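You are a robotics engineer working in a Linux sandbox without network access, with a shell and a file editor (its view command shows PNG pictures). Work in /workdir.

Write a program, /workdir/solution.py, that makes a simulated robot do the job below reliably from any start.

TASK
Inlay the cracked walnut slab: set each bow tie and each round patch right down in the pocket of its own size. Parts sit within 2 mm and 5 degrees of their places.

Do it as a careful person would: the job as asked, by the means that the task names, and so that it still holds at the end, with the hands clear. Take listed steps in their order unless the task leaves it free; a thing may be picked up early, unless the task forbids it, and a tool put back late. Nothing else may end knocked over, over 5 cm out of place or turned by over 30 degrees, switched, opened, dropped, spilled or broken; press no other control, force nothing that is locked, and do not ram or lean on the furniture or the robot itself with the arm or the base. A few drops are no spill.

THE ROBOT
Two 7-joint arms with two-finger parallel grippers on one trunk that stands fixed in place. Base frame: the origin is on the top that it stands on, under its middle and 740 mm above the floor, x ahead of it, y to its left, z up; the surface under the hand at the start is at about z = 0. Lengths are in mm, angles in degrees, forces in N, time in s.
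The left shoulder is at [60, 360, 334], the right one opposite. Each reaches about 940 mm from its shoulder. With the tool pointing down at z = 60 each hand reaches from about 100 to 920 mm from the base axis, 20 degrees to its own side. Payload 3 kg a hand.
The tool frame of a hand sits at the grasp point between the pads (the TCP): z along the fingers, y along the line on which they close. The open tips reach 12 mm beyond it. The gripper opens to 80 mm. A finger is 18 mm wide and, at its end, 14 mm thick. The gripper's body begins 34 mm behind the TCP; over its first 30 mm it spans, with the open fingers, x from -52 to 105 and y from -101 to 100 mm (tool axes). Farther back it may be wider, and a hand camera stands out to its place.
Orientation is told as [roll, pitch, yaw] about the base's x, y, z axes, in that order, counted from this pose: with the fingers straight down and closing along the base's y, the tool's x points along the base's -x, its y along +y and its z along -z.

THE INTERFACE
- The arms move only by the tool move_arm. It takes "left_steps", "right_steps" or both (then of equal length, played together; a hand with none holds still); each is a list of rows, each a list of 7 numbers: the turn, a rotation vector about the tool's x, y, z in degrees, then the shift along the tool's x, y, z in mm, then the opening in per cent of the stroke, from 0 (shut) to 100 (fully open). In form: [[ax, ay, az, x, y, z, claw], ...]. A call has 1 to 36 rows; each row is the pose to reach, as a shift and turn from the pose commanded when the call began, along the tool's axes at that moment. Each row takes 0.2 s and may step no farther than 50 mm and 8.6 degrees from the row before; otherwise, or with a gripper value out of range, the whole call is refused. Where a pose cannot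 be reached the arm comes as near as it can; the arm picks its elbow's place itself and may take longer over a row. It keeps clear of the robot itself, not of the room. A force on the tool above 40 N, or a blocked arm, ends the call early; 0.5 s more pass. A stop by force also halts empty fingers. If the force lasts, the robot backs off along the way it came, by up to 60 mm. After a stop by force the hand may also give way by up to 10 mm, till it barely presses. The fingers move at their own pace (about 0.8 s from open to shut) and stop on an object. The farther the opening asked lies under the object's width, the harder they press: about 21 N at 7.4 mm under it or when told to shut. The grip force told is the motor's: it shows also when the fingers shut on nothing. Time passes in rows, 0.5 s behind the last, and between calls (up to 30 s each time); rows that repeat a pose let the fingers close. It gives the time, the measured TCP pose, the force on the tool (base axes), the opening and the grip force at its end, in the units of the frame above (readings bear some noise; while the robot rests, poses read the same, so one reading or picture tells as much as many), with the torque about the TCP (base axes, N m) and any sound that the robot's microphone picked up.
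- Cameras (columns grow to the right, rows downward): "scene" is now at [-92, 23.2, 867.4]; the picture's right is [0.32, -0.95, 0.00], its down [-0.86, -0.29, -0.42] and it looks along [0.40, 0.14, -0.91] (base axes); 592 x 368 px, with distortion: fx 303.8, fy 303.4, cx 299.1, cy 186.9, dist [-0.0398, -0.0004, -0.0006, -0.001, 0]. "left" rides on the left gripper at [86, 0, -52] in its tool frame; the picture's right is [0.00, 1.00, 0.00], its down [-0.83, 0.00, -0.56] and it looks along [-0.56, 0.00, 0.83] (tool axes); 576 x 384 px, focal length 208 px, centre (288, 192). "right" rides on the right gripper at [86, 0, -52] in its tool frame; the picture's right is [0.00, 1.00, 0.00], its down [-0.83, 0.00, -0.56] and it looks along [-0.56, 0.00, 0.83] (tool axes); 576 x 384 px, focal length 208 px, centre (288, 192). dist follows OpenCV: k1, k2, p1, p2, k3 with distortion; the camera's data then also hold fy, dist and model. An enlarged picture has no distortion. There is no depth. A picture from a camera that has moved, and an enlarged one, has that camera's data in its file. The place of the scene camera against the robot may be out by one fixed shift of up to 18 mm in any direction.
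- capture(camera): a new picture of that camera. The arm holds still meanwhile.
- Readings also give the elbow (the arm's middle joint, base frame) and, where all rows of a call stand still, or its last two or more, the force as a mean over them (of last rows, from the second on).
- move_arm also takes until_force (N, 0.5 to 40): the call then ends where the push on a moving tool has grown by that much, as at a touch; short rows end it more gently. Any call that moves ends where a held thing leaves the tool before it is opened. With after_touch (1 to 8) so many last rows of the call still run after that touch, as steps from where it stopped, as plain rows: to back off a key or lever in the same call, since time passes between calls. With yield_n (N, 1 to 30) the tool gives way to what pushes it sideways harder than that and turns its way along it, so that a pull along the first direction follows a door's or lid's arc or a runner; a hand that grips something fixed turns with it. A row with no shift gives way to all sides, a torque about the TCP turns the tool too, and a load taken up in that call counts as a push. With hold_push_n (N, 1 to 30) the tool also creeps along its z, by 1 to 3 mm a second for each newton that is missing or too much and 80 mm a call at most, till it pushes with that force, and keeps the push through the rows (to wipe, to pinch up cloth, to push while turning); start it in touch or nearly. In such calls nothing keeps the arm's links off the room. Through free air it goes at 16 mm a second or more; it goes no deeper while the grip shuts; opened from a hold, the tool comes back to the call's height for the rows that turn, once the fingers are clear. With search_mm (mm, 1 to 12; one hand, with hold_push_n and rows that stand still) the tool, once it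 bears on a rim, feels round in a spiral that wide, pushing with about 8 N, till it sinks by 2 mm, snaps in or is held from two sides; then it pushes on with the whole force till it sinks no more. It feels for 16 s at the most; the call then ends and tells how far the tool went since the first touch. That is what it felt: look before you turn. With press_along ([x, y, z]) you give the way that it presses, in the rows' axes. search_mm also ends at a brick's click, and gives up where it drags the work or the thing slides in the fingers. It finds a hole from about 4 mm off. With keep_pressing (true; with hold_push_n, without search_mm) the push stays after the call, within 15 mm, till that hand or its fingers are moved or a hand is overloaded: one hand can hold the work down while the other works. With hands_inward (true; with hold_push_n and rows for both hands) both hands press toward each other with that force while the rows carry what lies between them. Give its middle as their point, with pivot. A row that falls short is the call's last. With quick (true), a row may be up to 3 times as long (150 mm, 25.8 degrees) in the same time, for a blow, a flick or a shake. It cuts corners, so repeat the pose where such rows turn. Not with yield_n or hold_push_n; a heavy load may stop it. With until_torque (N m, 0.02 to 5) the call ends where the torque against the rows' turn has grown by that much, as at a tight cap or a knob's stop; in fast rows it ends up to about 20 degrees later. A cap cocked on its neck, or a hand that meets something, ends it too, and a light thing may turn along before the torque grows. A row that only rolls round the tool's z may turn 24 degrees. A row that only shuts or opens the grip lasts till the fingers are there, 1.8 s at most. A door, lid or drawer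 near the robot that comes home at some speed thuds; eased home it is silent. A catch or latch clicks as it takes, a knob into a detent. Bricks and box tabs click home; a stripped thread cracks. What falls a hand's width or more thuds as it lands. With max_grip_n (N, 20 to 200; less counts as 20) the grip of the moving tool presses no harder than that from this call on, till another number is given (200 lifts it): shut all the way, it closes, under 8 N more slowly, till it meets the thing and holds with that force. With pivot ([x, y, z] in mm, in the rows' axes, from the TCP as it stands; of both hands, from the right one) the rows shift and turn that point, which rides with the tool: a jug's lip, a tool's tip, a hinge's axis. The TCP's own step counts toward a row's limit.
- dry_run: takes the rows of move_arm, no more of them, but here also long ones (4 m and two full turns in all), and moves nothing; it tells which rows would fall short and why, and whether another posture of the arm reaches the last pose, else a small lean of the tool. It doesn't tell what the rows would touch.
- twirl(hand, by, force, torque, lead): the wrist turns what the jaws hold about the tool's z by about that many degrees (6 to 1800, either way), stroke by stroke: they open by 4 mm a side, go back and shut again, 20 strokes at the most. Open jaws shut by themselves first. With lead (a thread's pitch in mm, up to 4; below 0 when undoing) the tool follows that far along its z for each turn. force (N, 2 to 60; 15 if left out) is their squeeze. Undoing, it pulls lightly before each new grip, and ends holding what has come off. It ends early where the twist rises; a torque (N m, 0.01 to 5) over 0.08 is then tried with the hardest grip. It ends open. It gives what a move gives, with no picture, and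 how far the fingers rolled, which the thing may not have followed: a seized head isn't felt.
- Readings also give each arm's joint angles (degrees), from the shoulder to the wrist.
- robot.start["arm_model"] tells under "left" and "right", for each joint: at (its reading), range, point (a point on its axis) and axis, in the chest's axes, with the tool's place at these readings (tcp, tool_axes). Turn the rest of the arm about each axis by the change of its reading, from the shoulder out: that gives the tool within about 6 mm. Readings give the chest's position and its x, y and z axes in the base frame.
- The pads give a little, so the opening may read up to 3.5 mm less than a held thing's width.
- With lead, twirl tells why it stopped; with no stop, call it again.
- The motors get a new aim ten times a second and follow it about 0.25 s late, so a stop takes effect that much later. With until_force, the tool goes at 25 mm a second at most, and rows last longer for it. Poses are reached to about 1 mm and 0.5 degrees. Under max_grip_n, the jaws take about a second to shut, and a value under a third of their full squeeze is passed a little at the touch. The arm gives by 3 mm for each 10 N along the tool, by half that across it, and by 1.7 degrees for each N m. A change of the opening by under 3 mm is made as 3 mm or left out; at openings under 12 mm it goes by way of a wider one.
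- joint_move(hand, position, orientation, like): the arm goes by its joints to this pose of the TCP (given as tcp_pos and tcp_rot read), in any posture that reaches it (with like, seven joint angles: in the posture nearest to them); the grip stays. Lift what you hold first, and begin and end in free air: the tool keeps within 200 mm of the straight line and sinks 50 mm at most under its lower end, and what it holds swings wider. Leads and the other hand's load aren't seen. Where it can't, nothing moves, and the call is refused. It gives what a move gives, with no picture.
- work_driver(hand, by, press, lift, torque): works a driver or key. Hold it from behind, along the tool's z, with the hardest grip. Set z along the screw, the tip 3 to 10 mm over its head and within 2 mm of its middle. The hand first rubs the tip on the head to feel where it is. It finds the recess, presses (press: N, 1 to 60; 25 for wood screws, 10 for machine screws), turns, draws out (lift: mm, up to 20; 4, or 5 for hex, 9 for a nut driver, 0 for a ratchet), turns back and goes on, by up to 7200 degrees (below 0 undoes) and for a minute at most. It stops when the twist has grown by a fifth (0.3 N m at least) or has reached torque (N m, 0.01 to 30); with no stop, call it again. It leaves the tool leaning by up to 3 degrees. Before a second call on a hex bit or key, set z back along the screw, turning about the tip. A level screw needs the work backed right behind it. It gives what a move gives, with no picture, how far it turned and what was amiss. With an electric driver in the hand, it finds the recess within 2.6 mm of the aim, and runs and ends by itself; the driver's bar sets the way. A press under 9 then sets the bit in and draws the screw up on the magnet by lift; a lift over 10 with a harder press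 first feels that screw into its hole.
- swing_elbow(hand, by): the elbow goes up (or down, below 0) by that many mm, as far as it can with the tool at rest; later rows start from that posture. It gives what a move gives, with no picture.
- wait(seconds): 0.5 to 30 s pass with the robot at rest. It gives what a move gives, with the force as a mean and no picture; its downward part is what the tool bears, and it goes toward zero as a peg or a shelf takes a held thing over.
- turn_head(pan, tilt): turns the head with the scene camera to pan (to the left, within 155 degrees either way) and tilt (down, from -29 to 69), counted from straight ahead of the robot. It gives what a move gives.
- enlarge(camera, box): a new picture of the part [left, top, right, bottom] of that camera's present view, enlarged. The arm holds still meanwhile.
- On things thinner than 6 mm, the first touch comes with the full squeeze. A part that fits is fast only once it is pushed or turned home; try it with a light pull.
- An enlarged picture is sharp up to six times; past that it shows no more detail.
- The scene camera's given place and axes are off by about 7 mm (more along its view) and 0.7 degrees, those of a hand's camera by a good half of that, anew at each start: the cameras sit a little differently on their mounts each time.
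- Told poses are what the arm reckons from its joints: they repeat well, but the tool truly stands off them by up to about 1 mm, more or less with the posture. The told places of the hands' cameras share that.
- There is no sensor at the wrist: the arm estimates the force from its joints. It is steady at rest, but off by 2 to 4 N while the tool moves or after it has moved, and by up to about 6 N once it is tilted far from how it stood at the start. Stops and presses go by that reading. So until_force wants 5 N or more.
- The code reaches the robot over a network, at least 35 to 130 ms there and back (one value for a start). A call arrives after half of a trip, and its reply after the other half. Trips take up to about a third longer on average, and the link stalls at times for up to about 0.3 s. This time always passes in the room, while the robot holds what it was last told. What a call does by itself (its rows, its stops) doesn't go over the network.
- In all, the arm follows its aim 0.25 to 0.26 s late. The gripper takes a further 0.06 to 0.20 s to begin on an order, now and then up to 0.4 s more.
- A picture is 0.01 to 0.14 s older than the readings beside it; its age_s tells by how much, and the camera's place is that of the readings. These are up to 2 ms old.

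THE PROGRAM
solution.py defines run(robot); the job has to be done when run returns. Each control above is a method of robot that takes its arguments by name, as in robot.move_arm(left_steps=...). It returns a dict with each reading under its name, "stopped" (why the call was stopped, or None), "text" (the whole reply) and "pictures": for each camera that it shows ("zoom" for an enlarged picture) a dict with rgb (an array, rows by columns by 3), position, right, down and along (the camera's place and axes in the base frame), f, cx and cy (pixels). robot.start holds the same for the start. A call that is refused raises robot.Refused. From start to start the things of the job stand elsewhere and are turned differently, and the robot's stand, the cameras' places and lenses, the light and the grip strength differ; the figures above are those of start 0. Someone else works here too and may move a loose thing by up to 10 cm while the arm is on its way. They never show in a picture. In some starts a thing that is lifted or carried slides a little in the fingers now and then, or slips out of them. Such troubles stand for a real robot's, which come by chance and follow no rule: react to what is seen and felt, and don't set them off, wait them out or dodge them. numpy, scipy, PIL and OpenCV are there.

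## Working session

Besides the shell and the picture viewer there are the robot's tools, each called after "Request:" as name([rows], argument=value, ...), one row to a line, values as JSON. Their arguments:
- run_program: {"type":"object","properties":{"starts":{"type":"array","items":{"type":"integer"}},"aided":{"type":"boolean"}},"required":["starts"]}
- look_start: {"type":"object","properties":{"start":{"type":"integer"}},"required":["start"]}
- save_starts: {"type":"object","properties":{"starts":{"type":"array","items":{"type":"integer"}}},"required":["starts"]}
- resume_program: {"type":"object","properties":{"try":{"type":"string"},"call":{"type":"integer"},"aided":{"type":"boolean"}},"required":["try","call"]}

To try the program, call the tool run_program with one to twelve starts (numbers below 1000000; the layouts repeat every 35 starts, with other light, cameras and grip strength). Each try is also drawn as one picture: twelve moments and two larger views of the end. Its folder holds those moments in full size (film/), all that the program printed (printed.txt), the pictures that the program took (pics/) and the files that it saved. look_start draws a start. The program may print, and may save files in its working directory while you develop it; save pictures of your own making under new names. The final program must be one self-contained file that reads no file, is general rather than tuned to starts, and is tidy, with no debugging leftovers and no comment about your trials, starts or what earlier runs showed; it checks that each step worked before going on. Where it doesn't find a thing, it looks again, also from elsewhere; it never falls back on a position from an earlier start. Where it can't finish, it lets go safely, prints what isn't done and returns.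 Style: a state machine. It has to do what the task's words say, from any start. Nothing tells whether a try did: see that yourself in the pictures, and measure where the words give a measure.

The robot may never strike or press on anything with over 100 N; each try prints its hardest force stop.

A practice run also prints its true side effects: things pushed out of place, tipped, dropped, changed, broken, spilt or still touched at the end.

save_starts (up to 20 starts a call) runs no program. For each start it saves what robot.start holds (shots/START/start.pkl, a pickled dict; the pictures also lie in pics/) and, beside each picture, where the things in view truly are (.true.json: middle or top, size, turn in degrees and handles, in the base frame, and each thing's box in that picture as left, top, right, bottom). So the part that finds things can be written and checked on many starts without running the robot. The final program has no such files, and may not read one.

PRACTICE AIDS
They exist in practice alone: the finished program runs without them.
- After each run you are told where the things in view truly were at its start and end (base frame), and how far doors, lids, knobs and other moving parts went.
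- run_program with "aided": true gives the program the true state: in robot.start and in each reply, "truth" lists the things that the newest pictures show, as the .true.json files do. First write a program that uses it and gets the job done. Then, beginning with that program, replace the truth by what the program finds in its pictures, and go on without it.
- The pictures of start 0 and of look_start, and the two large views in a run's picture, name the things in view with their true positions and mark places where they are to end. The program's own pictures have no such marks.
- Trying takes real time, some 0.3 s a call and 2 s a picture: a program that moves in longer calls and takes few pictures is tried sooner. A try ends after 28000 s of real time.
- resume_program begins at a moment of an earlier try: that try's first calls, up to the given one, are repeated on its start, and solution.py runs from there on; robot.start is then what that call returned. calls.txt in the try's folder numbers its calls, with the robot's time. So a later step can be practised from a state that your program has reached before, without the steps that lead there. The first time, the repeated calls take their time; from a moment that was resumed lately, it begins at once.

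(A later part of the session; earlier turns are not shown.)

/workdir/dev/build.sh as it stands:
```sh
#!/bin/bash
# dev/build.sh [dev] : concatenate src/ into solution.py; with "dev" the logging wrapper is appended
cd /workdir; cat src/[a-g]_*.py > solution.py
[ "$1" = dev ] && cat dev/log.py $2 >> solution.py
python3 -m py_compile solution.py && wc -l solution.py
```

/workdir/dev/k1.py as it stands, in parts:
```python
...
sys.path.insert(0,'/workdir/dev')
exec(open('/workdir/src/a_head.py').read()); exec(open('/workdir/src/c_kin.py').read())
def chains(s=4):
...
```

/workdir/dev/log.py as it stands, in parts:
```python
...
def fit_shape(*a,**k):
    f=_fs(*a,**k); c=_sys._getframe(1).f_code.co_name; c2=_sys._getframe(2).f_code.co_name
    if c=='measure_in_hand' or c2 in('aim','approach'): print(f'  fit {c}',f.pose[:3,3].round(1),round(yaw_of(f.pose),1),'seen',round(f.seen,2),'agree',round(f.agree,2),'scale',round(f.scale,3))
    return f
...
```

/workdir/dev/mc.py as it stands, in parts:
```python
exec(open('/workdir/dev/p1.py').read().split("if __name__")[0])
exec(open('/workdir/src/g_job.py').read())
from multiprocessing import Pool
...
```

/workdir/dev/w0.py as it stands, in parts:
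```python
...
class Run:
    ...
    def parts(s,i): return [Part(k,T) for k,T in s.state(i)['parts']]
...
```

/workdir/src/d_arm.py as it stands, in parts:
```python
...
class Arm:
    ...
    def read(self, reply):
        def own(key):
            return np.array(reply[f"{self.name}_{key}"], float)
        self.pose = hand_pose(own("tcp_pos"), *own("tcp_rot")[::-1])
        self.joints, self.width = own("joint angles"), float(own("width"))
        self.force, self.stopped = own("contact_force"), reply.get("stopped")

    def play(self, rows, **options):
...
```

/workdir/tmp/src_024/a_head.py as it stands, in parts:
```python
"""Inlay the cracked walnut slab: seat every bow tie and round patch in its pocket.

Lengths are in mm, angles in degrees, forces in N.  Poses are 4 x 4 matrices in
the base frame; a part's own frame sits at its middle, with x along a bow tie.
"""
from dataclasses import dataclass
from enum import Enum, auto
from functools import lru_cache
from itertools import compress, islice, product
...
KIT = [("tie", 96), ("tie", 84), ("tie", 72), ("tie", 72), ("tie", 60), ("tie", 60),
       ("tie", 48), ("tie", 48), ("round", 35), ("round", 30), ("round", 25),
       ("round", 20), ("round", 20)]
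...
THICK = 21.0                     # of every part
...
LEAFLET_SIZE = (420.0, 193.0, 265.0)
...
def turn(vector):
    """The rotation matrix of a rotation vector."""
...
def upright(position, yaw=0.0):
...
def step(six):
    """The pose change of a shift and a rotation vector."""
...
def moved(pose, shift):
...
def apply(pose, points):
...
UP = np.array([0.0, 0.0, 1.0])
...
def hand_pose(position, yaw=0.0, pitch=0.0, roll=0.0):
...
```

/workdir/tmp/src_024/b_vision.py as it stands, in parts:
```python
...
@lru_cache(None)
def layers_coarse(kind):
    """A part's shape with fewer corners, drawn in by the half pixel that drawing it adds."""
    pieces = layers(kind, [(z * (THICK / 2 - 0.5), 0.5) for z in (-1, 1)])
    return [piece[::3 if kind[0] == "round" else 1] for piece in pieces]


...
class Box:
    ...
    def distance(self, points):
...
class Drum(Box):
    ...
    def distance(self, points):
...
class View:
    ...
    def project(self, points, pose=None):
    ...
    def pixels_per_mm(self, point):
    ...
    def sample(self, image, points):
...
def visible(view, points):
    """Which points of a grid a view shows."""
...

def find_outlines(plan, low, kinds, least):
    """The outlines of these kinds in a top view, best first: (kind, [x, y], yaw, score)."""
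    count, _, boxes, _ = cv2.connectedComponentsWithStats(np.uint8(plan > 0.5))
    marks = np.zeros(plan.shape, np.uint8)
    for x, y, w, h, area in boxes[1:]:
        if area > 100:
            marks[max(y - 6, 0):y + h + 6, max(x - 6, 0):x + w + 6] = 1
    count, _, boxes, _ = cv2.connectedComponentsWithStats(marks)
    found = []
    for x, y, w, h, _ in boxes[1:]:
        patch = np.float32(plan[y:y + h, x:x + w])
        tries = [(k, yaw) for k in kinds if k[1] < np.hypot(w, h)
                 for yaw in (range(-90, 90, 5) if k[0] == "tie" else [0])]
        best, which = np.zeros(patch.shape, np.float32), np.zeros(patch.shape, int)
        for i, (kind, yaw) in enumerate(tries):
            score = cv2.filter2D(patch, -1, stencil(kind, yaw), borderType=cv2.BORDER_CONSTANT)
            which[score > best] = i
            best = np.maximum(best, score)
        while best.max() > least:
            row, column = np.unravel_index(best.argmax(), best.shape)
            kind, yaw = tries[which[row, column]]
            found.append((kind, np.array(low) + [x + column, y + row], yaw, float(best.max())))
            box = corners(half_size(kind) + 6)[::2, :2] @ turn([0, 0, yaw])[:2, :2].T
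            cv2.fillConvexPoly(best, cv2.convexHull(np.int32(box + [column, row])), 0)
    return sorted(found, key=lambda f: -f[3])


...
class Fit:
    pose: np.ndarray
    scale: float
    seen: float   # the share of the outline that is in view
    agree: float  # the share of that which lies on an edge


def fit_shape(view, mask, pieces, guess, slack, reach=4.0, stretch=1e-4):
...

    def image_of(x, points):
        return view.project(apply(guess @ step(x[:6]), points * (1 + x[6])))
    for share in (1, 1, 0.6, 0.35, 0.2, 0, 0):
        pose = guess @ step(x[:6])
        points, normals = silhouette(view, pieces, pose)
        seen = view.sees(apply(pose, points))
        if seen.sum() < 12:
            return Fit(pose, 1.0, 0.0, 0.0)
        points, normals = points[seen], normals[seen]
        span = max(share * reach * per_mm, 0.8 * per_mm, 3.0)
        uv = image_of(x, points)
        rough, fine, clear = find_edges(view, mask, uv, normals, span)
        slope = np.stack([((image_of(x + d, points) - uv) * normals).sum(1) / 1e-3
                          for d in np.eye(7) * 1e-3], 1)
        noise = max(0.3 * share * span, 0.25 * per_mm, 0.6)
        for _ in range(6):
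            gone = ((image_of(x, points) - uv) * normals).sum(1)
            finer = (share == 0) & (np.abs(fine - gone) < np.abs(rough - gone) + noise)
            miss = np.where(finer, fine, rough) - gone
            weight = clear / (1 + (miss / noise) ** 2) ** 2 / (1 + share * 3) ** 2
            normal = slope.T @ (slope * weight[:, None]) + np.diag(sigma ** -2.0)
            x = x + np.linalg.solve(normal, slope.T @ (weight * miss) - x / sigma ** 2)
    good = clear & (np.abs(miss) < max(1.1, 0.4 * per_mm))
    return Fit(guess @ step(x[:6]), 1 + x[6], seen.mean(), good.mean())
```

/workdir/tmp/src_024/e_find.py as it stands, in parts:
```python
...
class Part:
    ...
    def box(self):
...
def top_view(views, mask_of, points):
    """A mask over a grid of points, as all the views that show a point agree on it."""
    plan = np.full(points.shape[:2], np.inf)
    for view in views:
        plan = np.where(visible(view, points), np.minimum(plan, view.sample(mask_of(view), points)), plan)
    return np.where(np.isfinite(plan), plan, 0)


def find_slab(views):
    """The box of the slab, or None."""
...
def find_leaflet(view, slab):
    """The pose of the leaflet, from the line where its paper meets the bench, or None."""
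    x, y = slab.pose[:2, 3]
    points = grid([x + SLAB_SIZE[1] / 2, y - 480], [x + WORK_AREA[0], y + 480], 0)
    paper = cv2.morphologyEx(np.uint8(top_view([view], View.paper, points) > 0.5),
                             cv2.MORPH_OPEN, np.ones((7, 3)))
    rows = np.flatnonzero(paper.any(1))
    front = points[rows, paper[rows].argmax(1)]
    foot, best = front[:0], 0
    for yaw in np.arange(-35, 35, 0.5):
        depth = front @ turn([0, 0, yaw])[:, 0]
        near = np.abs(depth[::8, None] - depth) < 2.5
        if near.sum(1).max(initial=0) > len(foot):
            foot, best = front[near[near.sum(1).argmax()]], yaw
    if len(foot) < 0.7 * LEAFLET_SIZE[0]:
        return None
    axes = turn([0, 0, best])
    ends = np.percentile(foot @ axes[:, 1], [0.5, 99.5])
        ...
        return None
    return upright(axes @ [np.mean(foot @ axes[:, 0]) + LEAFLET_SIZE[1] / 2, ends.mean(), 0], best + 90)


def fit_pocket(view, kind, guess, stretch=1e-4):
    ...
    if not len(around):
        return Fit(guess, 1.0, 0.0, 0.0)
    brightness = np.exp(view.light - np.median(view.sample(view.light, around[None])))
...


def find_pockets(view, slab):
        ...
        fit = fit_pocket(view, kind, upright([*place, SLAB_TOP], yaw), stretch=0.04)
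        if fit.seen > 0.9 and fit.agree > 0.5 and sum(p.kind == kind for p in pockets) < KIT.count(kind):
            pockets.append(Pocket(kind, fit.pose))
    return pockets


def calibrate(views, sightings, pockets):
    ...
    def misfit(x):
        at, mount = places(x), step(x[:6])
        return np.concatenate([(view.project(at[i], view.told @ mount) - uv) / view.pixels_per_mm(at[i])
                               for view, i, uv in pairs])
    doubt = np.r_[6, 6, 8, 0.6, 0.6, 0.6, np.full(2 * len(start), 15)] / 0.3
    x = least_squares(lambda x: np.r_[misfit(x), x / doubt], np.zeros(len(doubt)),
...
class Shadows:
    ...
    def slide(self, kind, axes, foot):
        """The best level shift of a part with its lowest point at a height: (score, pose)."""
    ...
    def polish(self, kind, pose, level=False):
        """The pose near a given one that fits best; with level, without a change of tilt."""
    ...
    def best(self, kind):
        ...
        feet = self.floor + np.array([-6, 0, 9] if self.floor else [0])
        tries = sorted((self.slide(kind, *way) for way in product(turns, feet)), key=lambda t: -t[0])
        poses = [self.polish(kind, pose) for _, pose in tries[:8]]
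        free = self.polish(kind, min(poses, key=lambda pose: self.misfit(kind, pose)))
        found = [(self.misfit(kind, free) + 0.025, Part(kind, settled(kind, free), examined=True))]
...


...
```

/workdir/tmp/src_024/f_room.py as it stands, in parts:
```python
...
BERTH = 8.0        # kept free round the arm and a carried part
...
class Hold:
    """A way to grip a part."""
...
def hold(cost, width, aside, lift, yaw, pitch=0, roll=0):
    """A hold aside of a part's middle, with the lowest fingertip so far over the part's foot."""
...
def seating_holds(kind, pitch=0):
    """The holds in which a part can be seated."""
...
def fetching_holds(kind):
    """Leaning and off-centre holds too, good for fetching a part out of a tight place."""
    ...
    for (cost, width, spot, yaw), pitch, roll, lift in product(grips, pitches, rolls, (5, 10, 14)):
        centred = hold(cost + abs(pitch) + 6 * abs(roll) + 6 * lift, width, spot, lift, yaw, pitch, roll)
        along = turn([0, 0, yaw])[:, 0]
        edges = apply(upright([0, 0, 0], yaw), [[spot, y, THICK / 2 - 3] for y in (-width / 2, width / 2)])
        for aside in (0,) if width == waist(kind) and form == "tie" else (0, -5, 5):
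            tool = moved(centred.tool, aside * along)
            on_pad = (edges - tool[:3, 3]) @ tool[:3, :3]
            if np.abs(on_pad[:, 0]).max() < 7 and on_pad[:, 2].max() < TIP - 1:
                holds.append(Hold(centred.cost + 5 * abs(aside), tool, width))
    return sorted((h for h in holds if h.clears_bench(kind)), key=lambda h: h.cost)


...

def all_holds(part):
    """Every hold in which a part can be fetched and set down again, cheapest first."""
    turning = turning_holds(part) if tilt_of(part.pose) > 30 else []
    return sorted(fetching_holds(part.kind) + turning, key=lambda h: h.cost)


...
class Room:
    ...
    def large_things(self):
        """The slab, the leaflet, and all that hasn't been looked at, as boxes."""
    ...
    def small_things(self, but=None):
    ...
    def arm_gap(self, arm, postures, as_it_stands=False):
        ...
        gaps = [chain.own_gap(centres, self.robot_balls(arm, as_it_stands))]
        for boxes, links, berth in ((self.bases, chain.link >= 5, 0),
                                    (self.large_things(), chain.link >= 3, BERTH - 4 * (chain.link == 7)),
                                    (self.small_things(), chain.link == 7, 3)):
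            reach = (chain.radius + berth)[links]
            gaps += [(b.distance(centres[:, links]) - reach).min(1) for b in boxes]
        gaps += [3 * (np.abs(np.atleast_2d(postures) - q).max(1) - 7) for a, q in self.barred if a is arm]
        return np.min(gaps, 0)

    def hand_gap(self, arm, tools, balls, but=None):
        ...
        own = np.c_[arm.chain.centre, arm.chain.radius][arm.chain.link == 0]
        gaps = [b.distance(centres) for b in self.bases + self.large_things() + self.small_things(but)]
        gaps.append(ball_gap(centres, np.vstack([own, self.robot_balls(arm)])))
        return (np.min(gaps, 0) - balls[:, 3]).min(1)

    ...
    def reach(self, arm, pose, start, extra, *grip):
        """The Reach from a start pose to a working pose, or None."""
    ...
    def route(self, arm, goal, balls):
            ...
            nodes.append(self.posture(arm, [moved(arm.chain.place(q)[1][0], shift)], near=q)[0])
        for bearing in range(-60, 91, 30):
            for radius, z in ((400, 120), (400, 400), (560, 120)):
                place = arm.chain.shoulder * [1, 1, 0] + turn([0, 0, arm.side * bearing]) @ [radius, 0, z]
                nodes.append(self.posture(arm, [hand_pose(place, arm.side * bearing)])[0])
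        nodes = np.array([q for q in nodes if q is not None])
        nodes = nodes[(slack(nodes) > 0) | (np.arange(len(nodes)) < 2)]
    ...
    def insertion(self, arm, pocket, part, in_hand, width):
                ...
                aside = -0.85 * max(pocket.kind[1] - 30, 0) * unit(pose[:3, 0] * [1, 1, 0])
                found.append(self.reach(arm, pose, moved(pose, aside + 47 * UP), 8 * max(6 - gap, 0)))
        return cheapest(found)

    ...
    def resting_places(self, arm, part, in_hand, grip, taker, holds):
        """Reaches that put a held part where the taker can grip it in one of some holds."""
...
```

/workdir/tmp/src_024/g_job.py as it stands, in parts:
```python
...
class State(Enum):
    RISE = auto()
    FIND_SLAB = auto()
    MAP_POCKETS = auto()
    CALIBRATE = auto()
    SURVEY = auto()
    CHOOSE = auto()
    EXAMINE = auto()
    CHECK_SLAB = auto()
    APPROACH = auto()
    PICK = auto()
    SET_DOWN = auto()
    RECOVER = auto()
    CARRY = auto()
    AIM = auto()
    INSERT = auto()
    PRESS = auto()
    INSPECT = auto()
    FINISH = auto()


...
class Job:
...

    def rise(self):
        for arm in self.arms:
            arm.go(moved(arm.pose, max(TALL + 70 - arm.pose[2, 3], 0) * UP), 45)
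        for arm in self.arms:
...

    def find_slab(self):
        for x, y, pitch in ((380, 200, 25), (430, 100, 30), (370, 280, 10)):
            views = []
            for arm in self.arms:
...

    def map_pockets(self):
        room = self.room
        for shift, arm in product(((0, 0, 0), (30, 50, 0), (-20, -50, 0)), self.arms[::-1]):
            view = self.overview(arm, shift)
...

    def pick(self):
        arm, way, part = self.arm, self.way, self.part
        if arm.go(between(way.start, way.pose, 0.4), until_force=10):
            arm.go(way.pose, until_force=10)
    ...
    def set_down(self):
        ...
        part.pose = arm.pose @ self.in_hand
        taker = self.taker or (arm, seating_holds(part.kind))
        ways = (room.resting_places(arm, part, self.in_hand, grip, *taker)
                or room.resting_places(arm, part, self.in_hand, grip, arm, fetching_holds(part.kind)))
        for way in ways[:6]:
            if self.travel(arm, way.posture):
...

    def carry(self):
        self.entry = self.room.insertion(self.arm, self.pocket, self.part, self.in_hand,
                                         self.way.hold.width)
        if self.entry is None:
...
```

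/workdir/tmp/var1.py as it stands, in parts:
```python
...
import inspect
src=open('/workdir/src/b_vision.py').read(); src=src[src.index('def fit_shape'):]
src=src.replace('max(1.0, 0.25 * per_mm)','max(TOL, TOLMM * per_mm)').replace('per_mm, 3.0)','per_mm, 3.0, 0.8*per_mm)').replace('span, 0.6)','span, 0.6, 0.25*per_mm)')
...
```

```bash
cd /workdir; python3 - <<'E'
def edit(p,*pairs):
    p='src/'+p; s=open(p).read()
    for a,b in pairs:
        assert s.count(a)>=1,(p,a)
        s=s.replace(a,b)
    open(p,'w').write(s)
edit('a_head.py',
('''"""Inlay the cracked walnut slab: seat every bow tie and round patch in its pocket.

''','''"""Inlay the cracked walnut slab: seat every bow tie and round patch in its pocket.

The hand cameras find the slab, its pockets, the leaflet and the loose parts.  Each part is
then gripped, measured between the fingers, lined up with its pocket, lowered by touch and
pressed home.  A part that has been moved or has slipped is looked for and fetched again.
The state machine is the class Job at the end; all before it is what its states call on.

'''))
edit('b_vision.py',
('layers_coarse','coarse_shape'),
('''    count, _, boxes, _ = cv2.connectedComponentsWithStats(np.uint8(plan > 0.5))
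    marks = np.zeros(plan.shape, np.uint8)
    for x, y, w, h, area in boxes[1:]:
''','''    marks = np.zeros(plan.shape, np.uint8)
    for x, y, w, h, area in blobs(plan > 0.5):
'''),
('''    count, _, boxes, _ = cv2.connectedComponentsWithStats(marks)
    found = []
    for x, y, w, h, _ in boxes[1:]:
''','''    found = []
    for x, y, w, h, _ in blobs(marks):
'''),
('''def find_outlines(''','''def blobs(mask):
    """Left, top, width, height and area of each patch of a mask."""
    return cv2.connectedComponentsWithStats(np.uint8(mask))[2][1:]


def find_outlines('''),
('    scale: float\n',''),
('Fit(pose, 1.0, 0.0, 0.0)','Fit(pose, 0.0, 0.0)'),
('Fit(guess @ step(x[:6]), 1 + x[6], seen.mean(), good.mean())','Fit(guess @ step(x[:6]), seen.mean(), good.mean())'))
edit('d_arm.py',
('''        self.force, self.stopped = own("contact_force"), reply.get("stopped")
''','''        self.stopped = reply.get("stopped")
'''))
edit('e_find.py',
('layers_coarse','coarse_shape'),
('Fit(guess, 1.0, 0.0, 0.0)','Fit(guess, 0.0, 0.0)'),
('''        plan = np.where(visible(view, points), np.minimum(plan, view.sample(mask_of(view), points)), plan)
''','''        shown = np.where(visible(view, points), view.sample(mask_of(view), points), np.inf)
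        plan = np.minimum(plan, shown)
'''),
('''    return upright(axes @ [np.mean(foot @ axes[:, 0]) + LEAFLET_SIZE[1] / 2, ends.mean(), 0], best + 90)
''','''    middle = [np.mean(foot @ axes[:, 0]) + LEAFLET_SIZE[1] / 2, ends.mean(), 0]
    return upright(axes @ middle, best + 90)
'''),
('''        if fit.seen > 0.9 and fit.agree > 0.5 and sum(p.kind == kind for p in pockets) < KIT.count(kind):
''','''        wanted = sum(p.kind == kind for p in pockets) < KIT.count(kind)
        if wanted and fit.seen > 0.9 and fit.agree > 0.5:
'''),
('''        return np.concatenate([(view.project(at[i], view.told @ mount) - uv) / view.pixels_per_mm(at[i])
                               for view, i, uv in pairs])
''','''        return np.ravel([(view.project(at[i], view.told @ mount) - uv) / view.pixels_per_mm(at[i])
                         for view, i, uv in pairs])
'''),
('''        tries = sorted((self.slide(kind, *way) for way in product(turns, feet)), key=lambda t: -t[0])
        poses = [self.polish(kind, pose) for _, pose in tries[:8]]
''','''        tries = [self.slide(kind, axes, foot) for axes, foot in product(turns, feet)]
        poses = [self.polish(kind, pose) for _, pose in sorted(tries, key=lambda t: -t[0])[:8]]
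'''))
edit('f_room.py',
('''        centred = hold(cost + abs(pitch) + 6 * abs(roll) + 6 * lift, width, spot, lift, yaw, pitch, roll)
        along = turn([0, 0, yaw])[:, 0]
        edges = apply(upright([0, 0, 0], yaw), [[spot, y, THICK / 2 - 3] for y in (-width / 2, width / 2)])
''','''        cost += abs(pitch) + 6 * abs(roll) + 6 * lift
        centred, axes = hold(cost, width, spot, lift, yaw, pitch, roll), turn([0, 0, yaw])
        edges = np.array([[spot, s * width / 2, THICK / 2 - 3] for s in (-1, 1)]) @ axes.T
'''),
('moved(centred.tool, aside * along)','moved(centred.tool, aside * axes[:, 0])'),
('Hold(centred.cost + 5 * abs(aside), tool, width)','Hold(cost + 5 * abs(aside), tool, width)'),
('''        for boxes, links, berth in ((self.bases, chain.link >= 5, 0),
                                    (self.large_things(), chain.link >= 3, BERTH - 4 * (chain.link == 7)),
                                    (self.small_things(), chain.link == 7, 3)):
''','''        hand = chain.link == 7
        for boxes, links, berth in ((self.bases, chain.link >= 5, 0),
                                    (self.large_things(), chain.link >= 3, BERTH - 4 * hand),
                                    (self.small_things(), hand, 3)):
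'''),
('''        gaps += [3 * (np.abs(np.atleast_2d(postures) - q).max(1) - 7) for a, q in self.barred if a is arm]
''','''        gaps += [3 * (np.abs(np.atleast_2d(postures) - posture).max(1) - 7)
                 for whose, posture in self.barred if whose is arm]
'''),
('''        gaps = [b.distance(centres) for b in self.bases + self.large_things() + self.small_things(but)]
''','''        boxes = self.bases + self.large_things() + self.small_things(but)
        gaps = [box.distance(centres) for box in boxes]
'''),
('''        for bearing in range(-60, 91, 30):
            for radius, z in ((400, 120), (400, 400), (560, 120)):
                place = arm.chain.shoulder * [1, 1, 0] + turn([0, 0, arm.side * bearing]) @ [radius, 0, z]
                nodes.append(self.posture(arm, [hand_pose(place, arm.side * bearing)])[0])
''','''        for bearing in arm.side * np.arange(-60, 91, 30):
            for radius, z in ((400, 120), (400, 400), (560, 120)):
                place = arm.chain.shoulder * [1, 1, 0] + turn([0, 0, bearing]) @ [radius, 0, z]
                nodes.append(self.posture(arm, [hand_pose(place, bearing)])[0])
'''),
('''                found.append(self.reach(arm, pose, moved(pose, aside + 47 * UP), 8 * max(6 - gap, 0)))
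''','''                start = moved(pose, aside + 47 * UP)  # from here the camera sees past the part
                found.append(self.reach(arm, pose, start, 8 * max(6 - gap, 0)))
'''))
edit('g_job.py',
('''        taker = self.taker or (arm, seating_holds(part.kind))
        ways = (room.resting_places(arm, part, self.in_hand, grip, *taker)
                or room.resting_places(arm, part, self.in_hand, grip, arm, fetching_holds(part.kind)))
''','''        for taker in self.taker or (arm, seating_holds(part.kind)), (arm, all_holds(part)):
            ways = room.resting_places(arm, part, self.in_hand, grip, *taker)
            if ways:
                break
'''.replace('all_holds(part)','fetching_holds(part.kind)').replace('in self.taker or (arm, seating_holds(part.kind)), (arm, fetching_holds(part.kind)):','in (wanted, (arm, fetching_holds(part.kind))):').replace('        for taker','        wanted = self.taker or (arm, seating_holds(part.kind))\n        for taker')),
('''    RISE = auto()
    FIND_SLAB = auto()
    MAP_POCKETS = auto()
    CALIBRATE = auto()
    SURVEY = auto()
    CHOOSE = auto()
    EXAMINE = auto()
    CHECK_SLAB = auto()
    APPROACH = auto()
    PICK = auto()
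    SET_DOWN = auto()
    RECOVER = auto()
    CARRY = auto()
    AIM = auto()
    INSERT = auto()
    PRESS = auto()
    INSPECT = auto()
    FINISH = auto()
''','''    # Once, in this order:
    RISE = auto()
    FIND_SLAB = auto()
    MAP_POCKETS = auto()
    CALIBRATE = auto()
    SURVEY = auto()
    # For each part, in this order:
    CHOOSE = auto()
    APPROACH = auto()
    PICK = auto()
    CARRY = auto()
    AIM = auto()
    INSERT = auto()
    PRESS = auto()
    # When a step hasn't worked; these lead back to CHOOSE:
    SET_DOWN = auto()
    RECOVER = auto()
    EXAMINE = auto()
    CHECK_SLAB = auto()
    # At the end:
    INSPECT = auto()
    FINISH = auto()
'''),
('''    def rise(self):
''','''    def rise(self):
        """Lift both hands over all that may stand on the benches, and park them."""
'''),
('''    def find_slab(self):
''','''    def find_slab(self):
        """Look down with both hands, from other places if the slab doesn't show."""
'''),
('''    def map_pockets(self):
''','''    def map_pockets(self):
        """Find the size and place of each pocket."""
'''),
('''    def pick(self):
''','''    def pick(self):
        """Grip the part, lift it, and see that it came along."""
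'''),
('''    def carry(self):
''','''    def carry(self):
        """Take the held part to just over its pocket."""
'''))
E
sed -i "s/,'scale',round(f.scale,3)//" dev/log.py; sed -i 's/layers_coarse/coarse_shape/g' dev/*.py
dev/build.sh; awk 'length>100 {print FILENAME":"FNR": "$0}' src/*.py; grep -n "wanted = self.taker" -A8 src/g_job.py; python3 dev/r4.py; time python3 dev/mc.py "range(16)"
```

```text
2023 solution.py
437:        wanted = self.taker or (arm, seating_holds(part.kind))
438-        for taker in (wanted, (arm, fetching_holds(part.kind))):
439-            ways = room.resting_places(arm, part, self.in_hand, grip, *taker)
440-            if ways:
441-                break
442-        for way in ways[:6]:
443-            if self.travel(arm, way.posture):
444-                break
445-            if not self.holding():
023_start68 19 [368.54 254.75] [0.07 0.11] [254. 253. 201.] [-0.06  0.12] [255. 255. 202.] [-0.07  0.11] 0.9794520547945206
023_start51 19 [392.59 192.57] [0.04 0.02] [255. 255. 236.] [-0.04  0.06] [255. 255. 233.] [-0.04  0.07] 0.986013986013986
023_start51 85 [398.42 176.76] [0.04 0.02] [255. 254. 227.] [-0.04  0.09] [253. 254. 228.] [-0.05  0.08] 0.993103448275862
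(np.str_('edge'), 'flat', 'round') {'ok': 1}
(np.str_('edge'), 'side', 'tie') {'ok': 1}
(np.str_('slab'), 'flat', 'round') {'ok': 3}
(np.str_('slab'), 'flat', 'tie') {'ok': 3}
(np.str_('slab'), 'side', 'round') {'ok': 3}
(np.str_('slab'), 'side', 'tie') {'ok': 2}
(np.str_('top'), 'flat', 'round') {'ok': 1}
(np.str_('top'), 'side', 'round') {'ok': 1}
(np.str_('top'), 'side', 'tie') {'ok': 1}
max time 3.3
real	0m13.628s
user	0m24.912s
sys	0m0.851s
```

```bash
cd /workdir; rm -rf tmp/src_028; cp -r src tmp/src_028; dev/build.sh dev
```

```text
2089 solution.py
```

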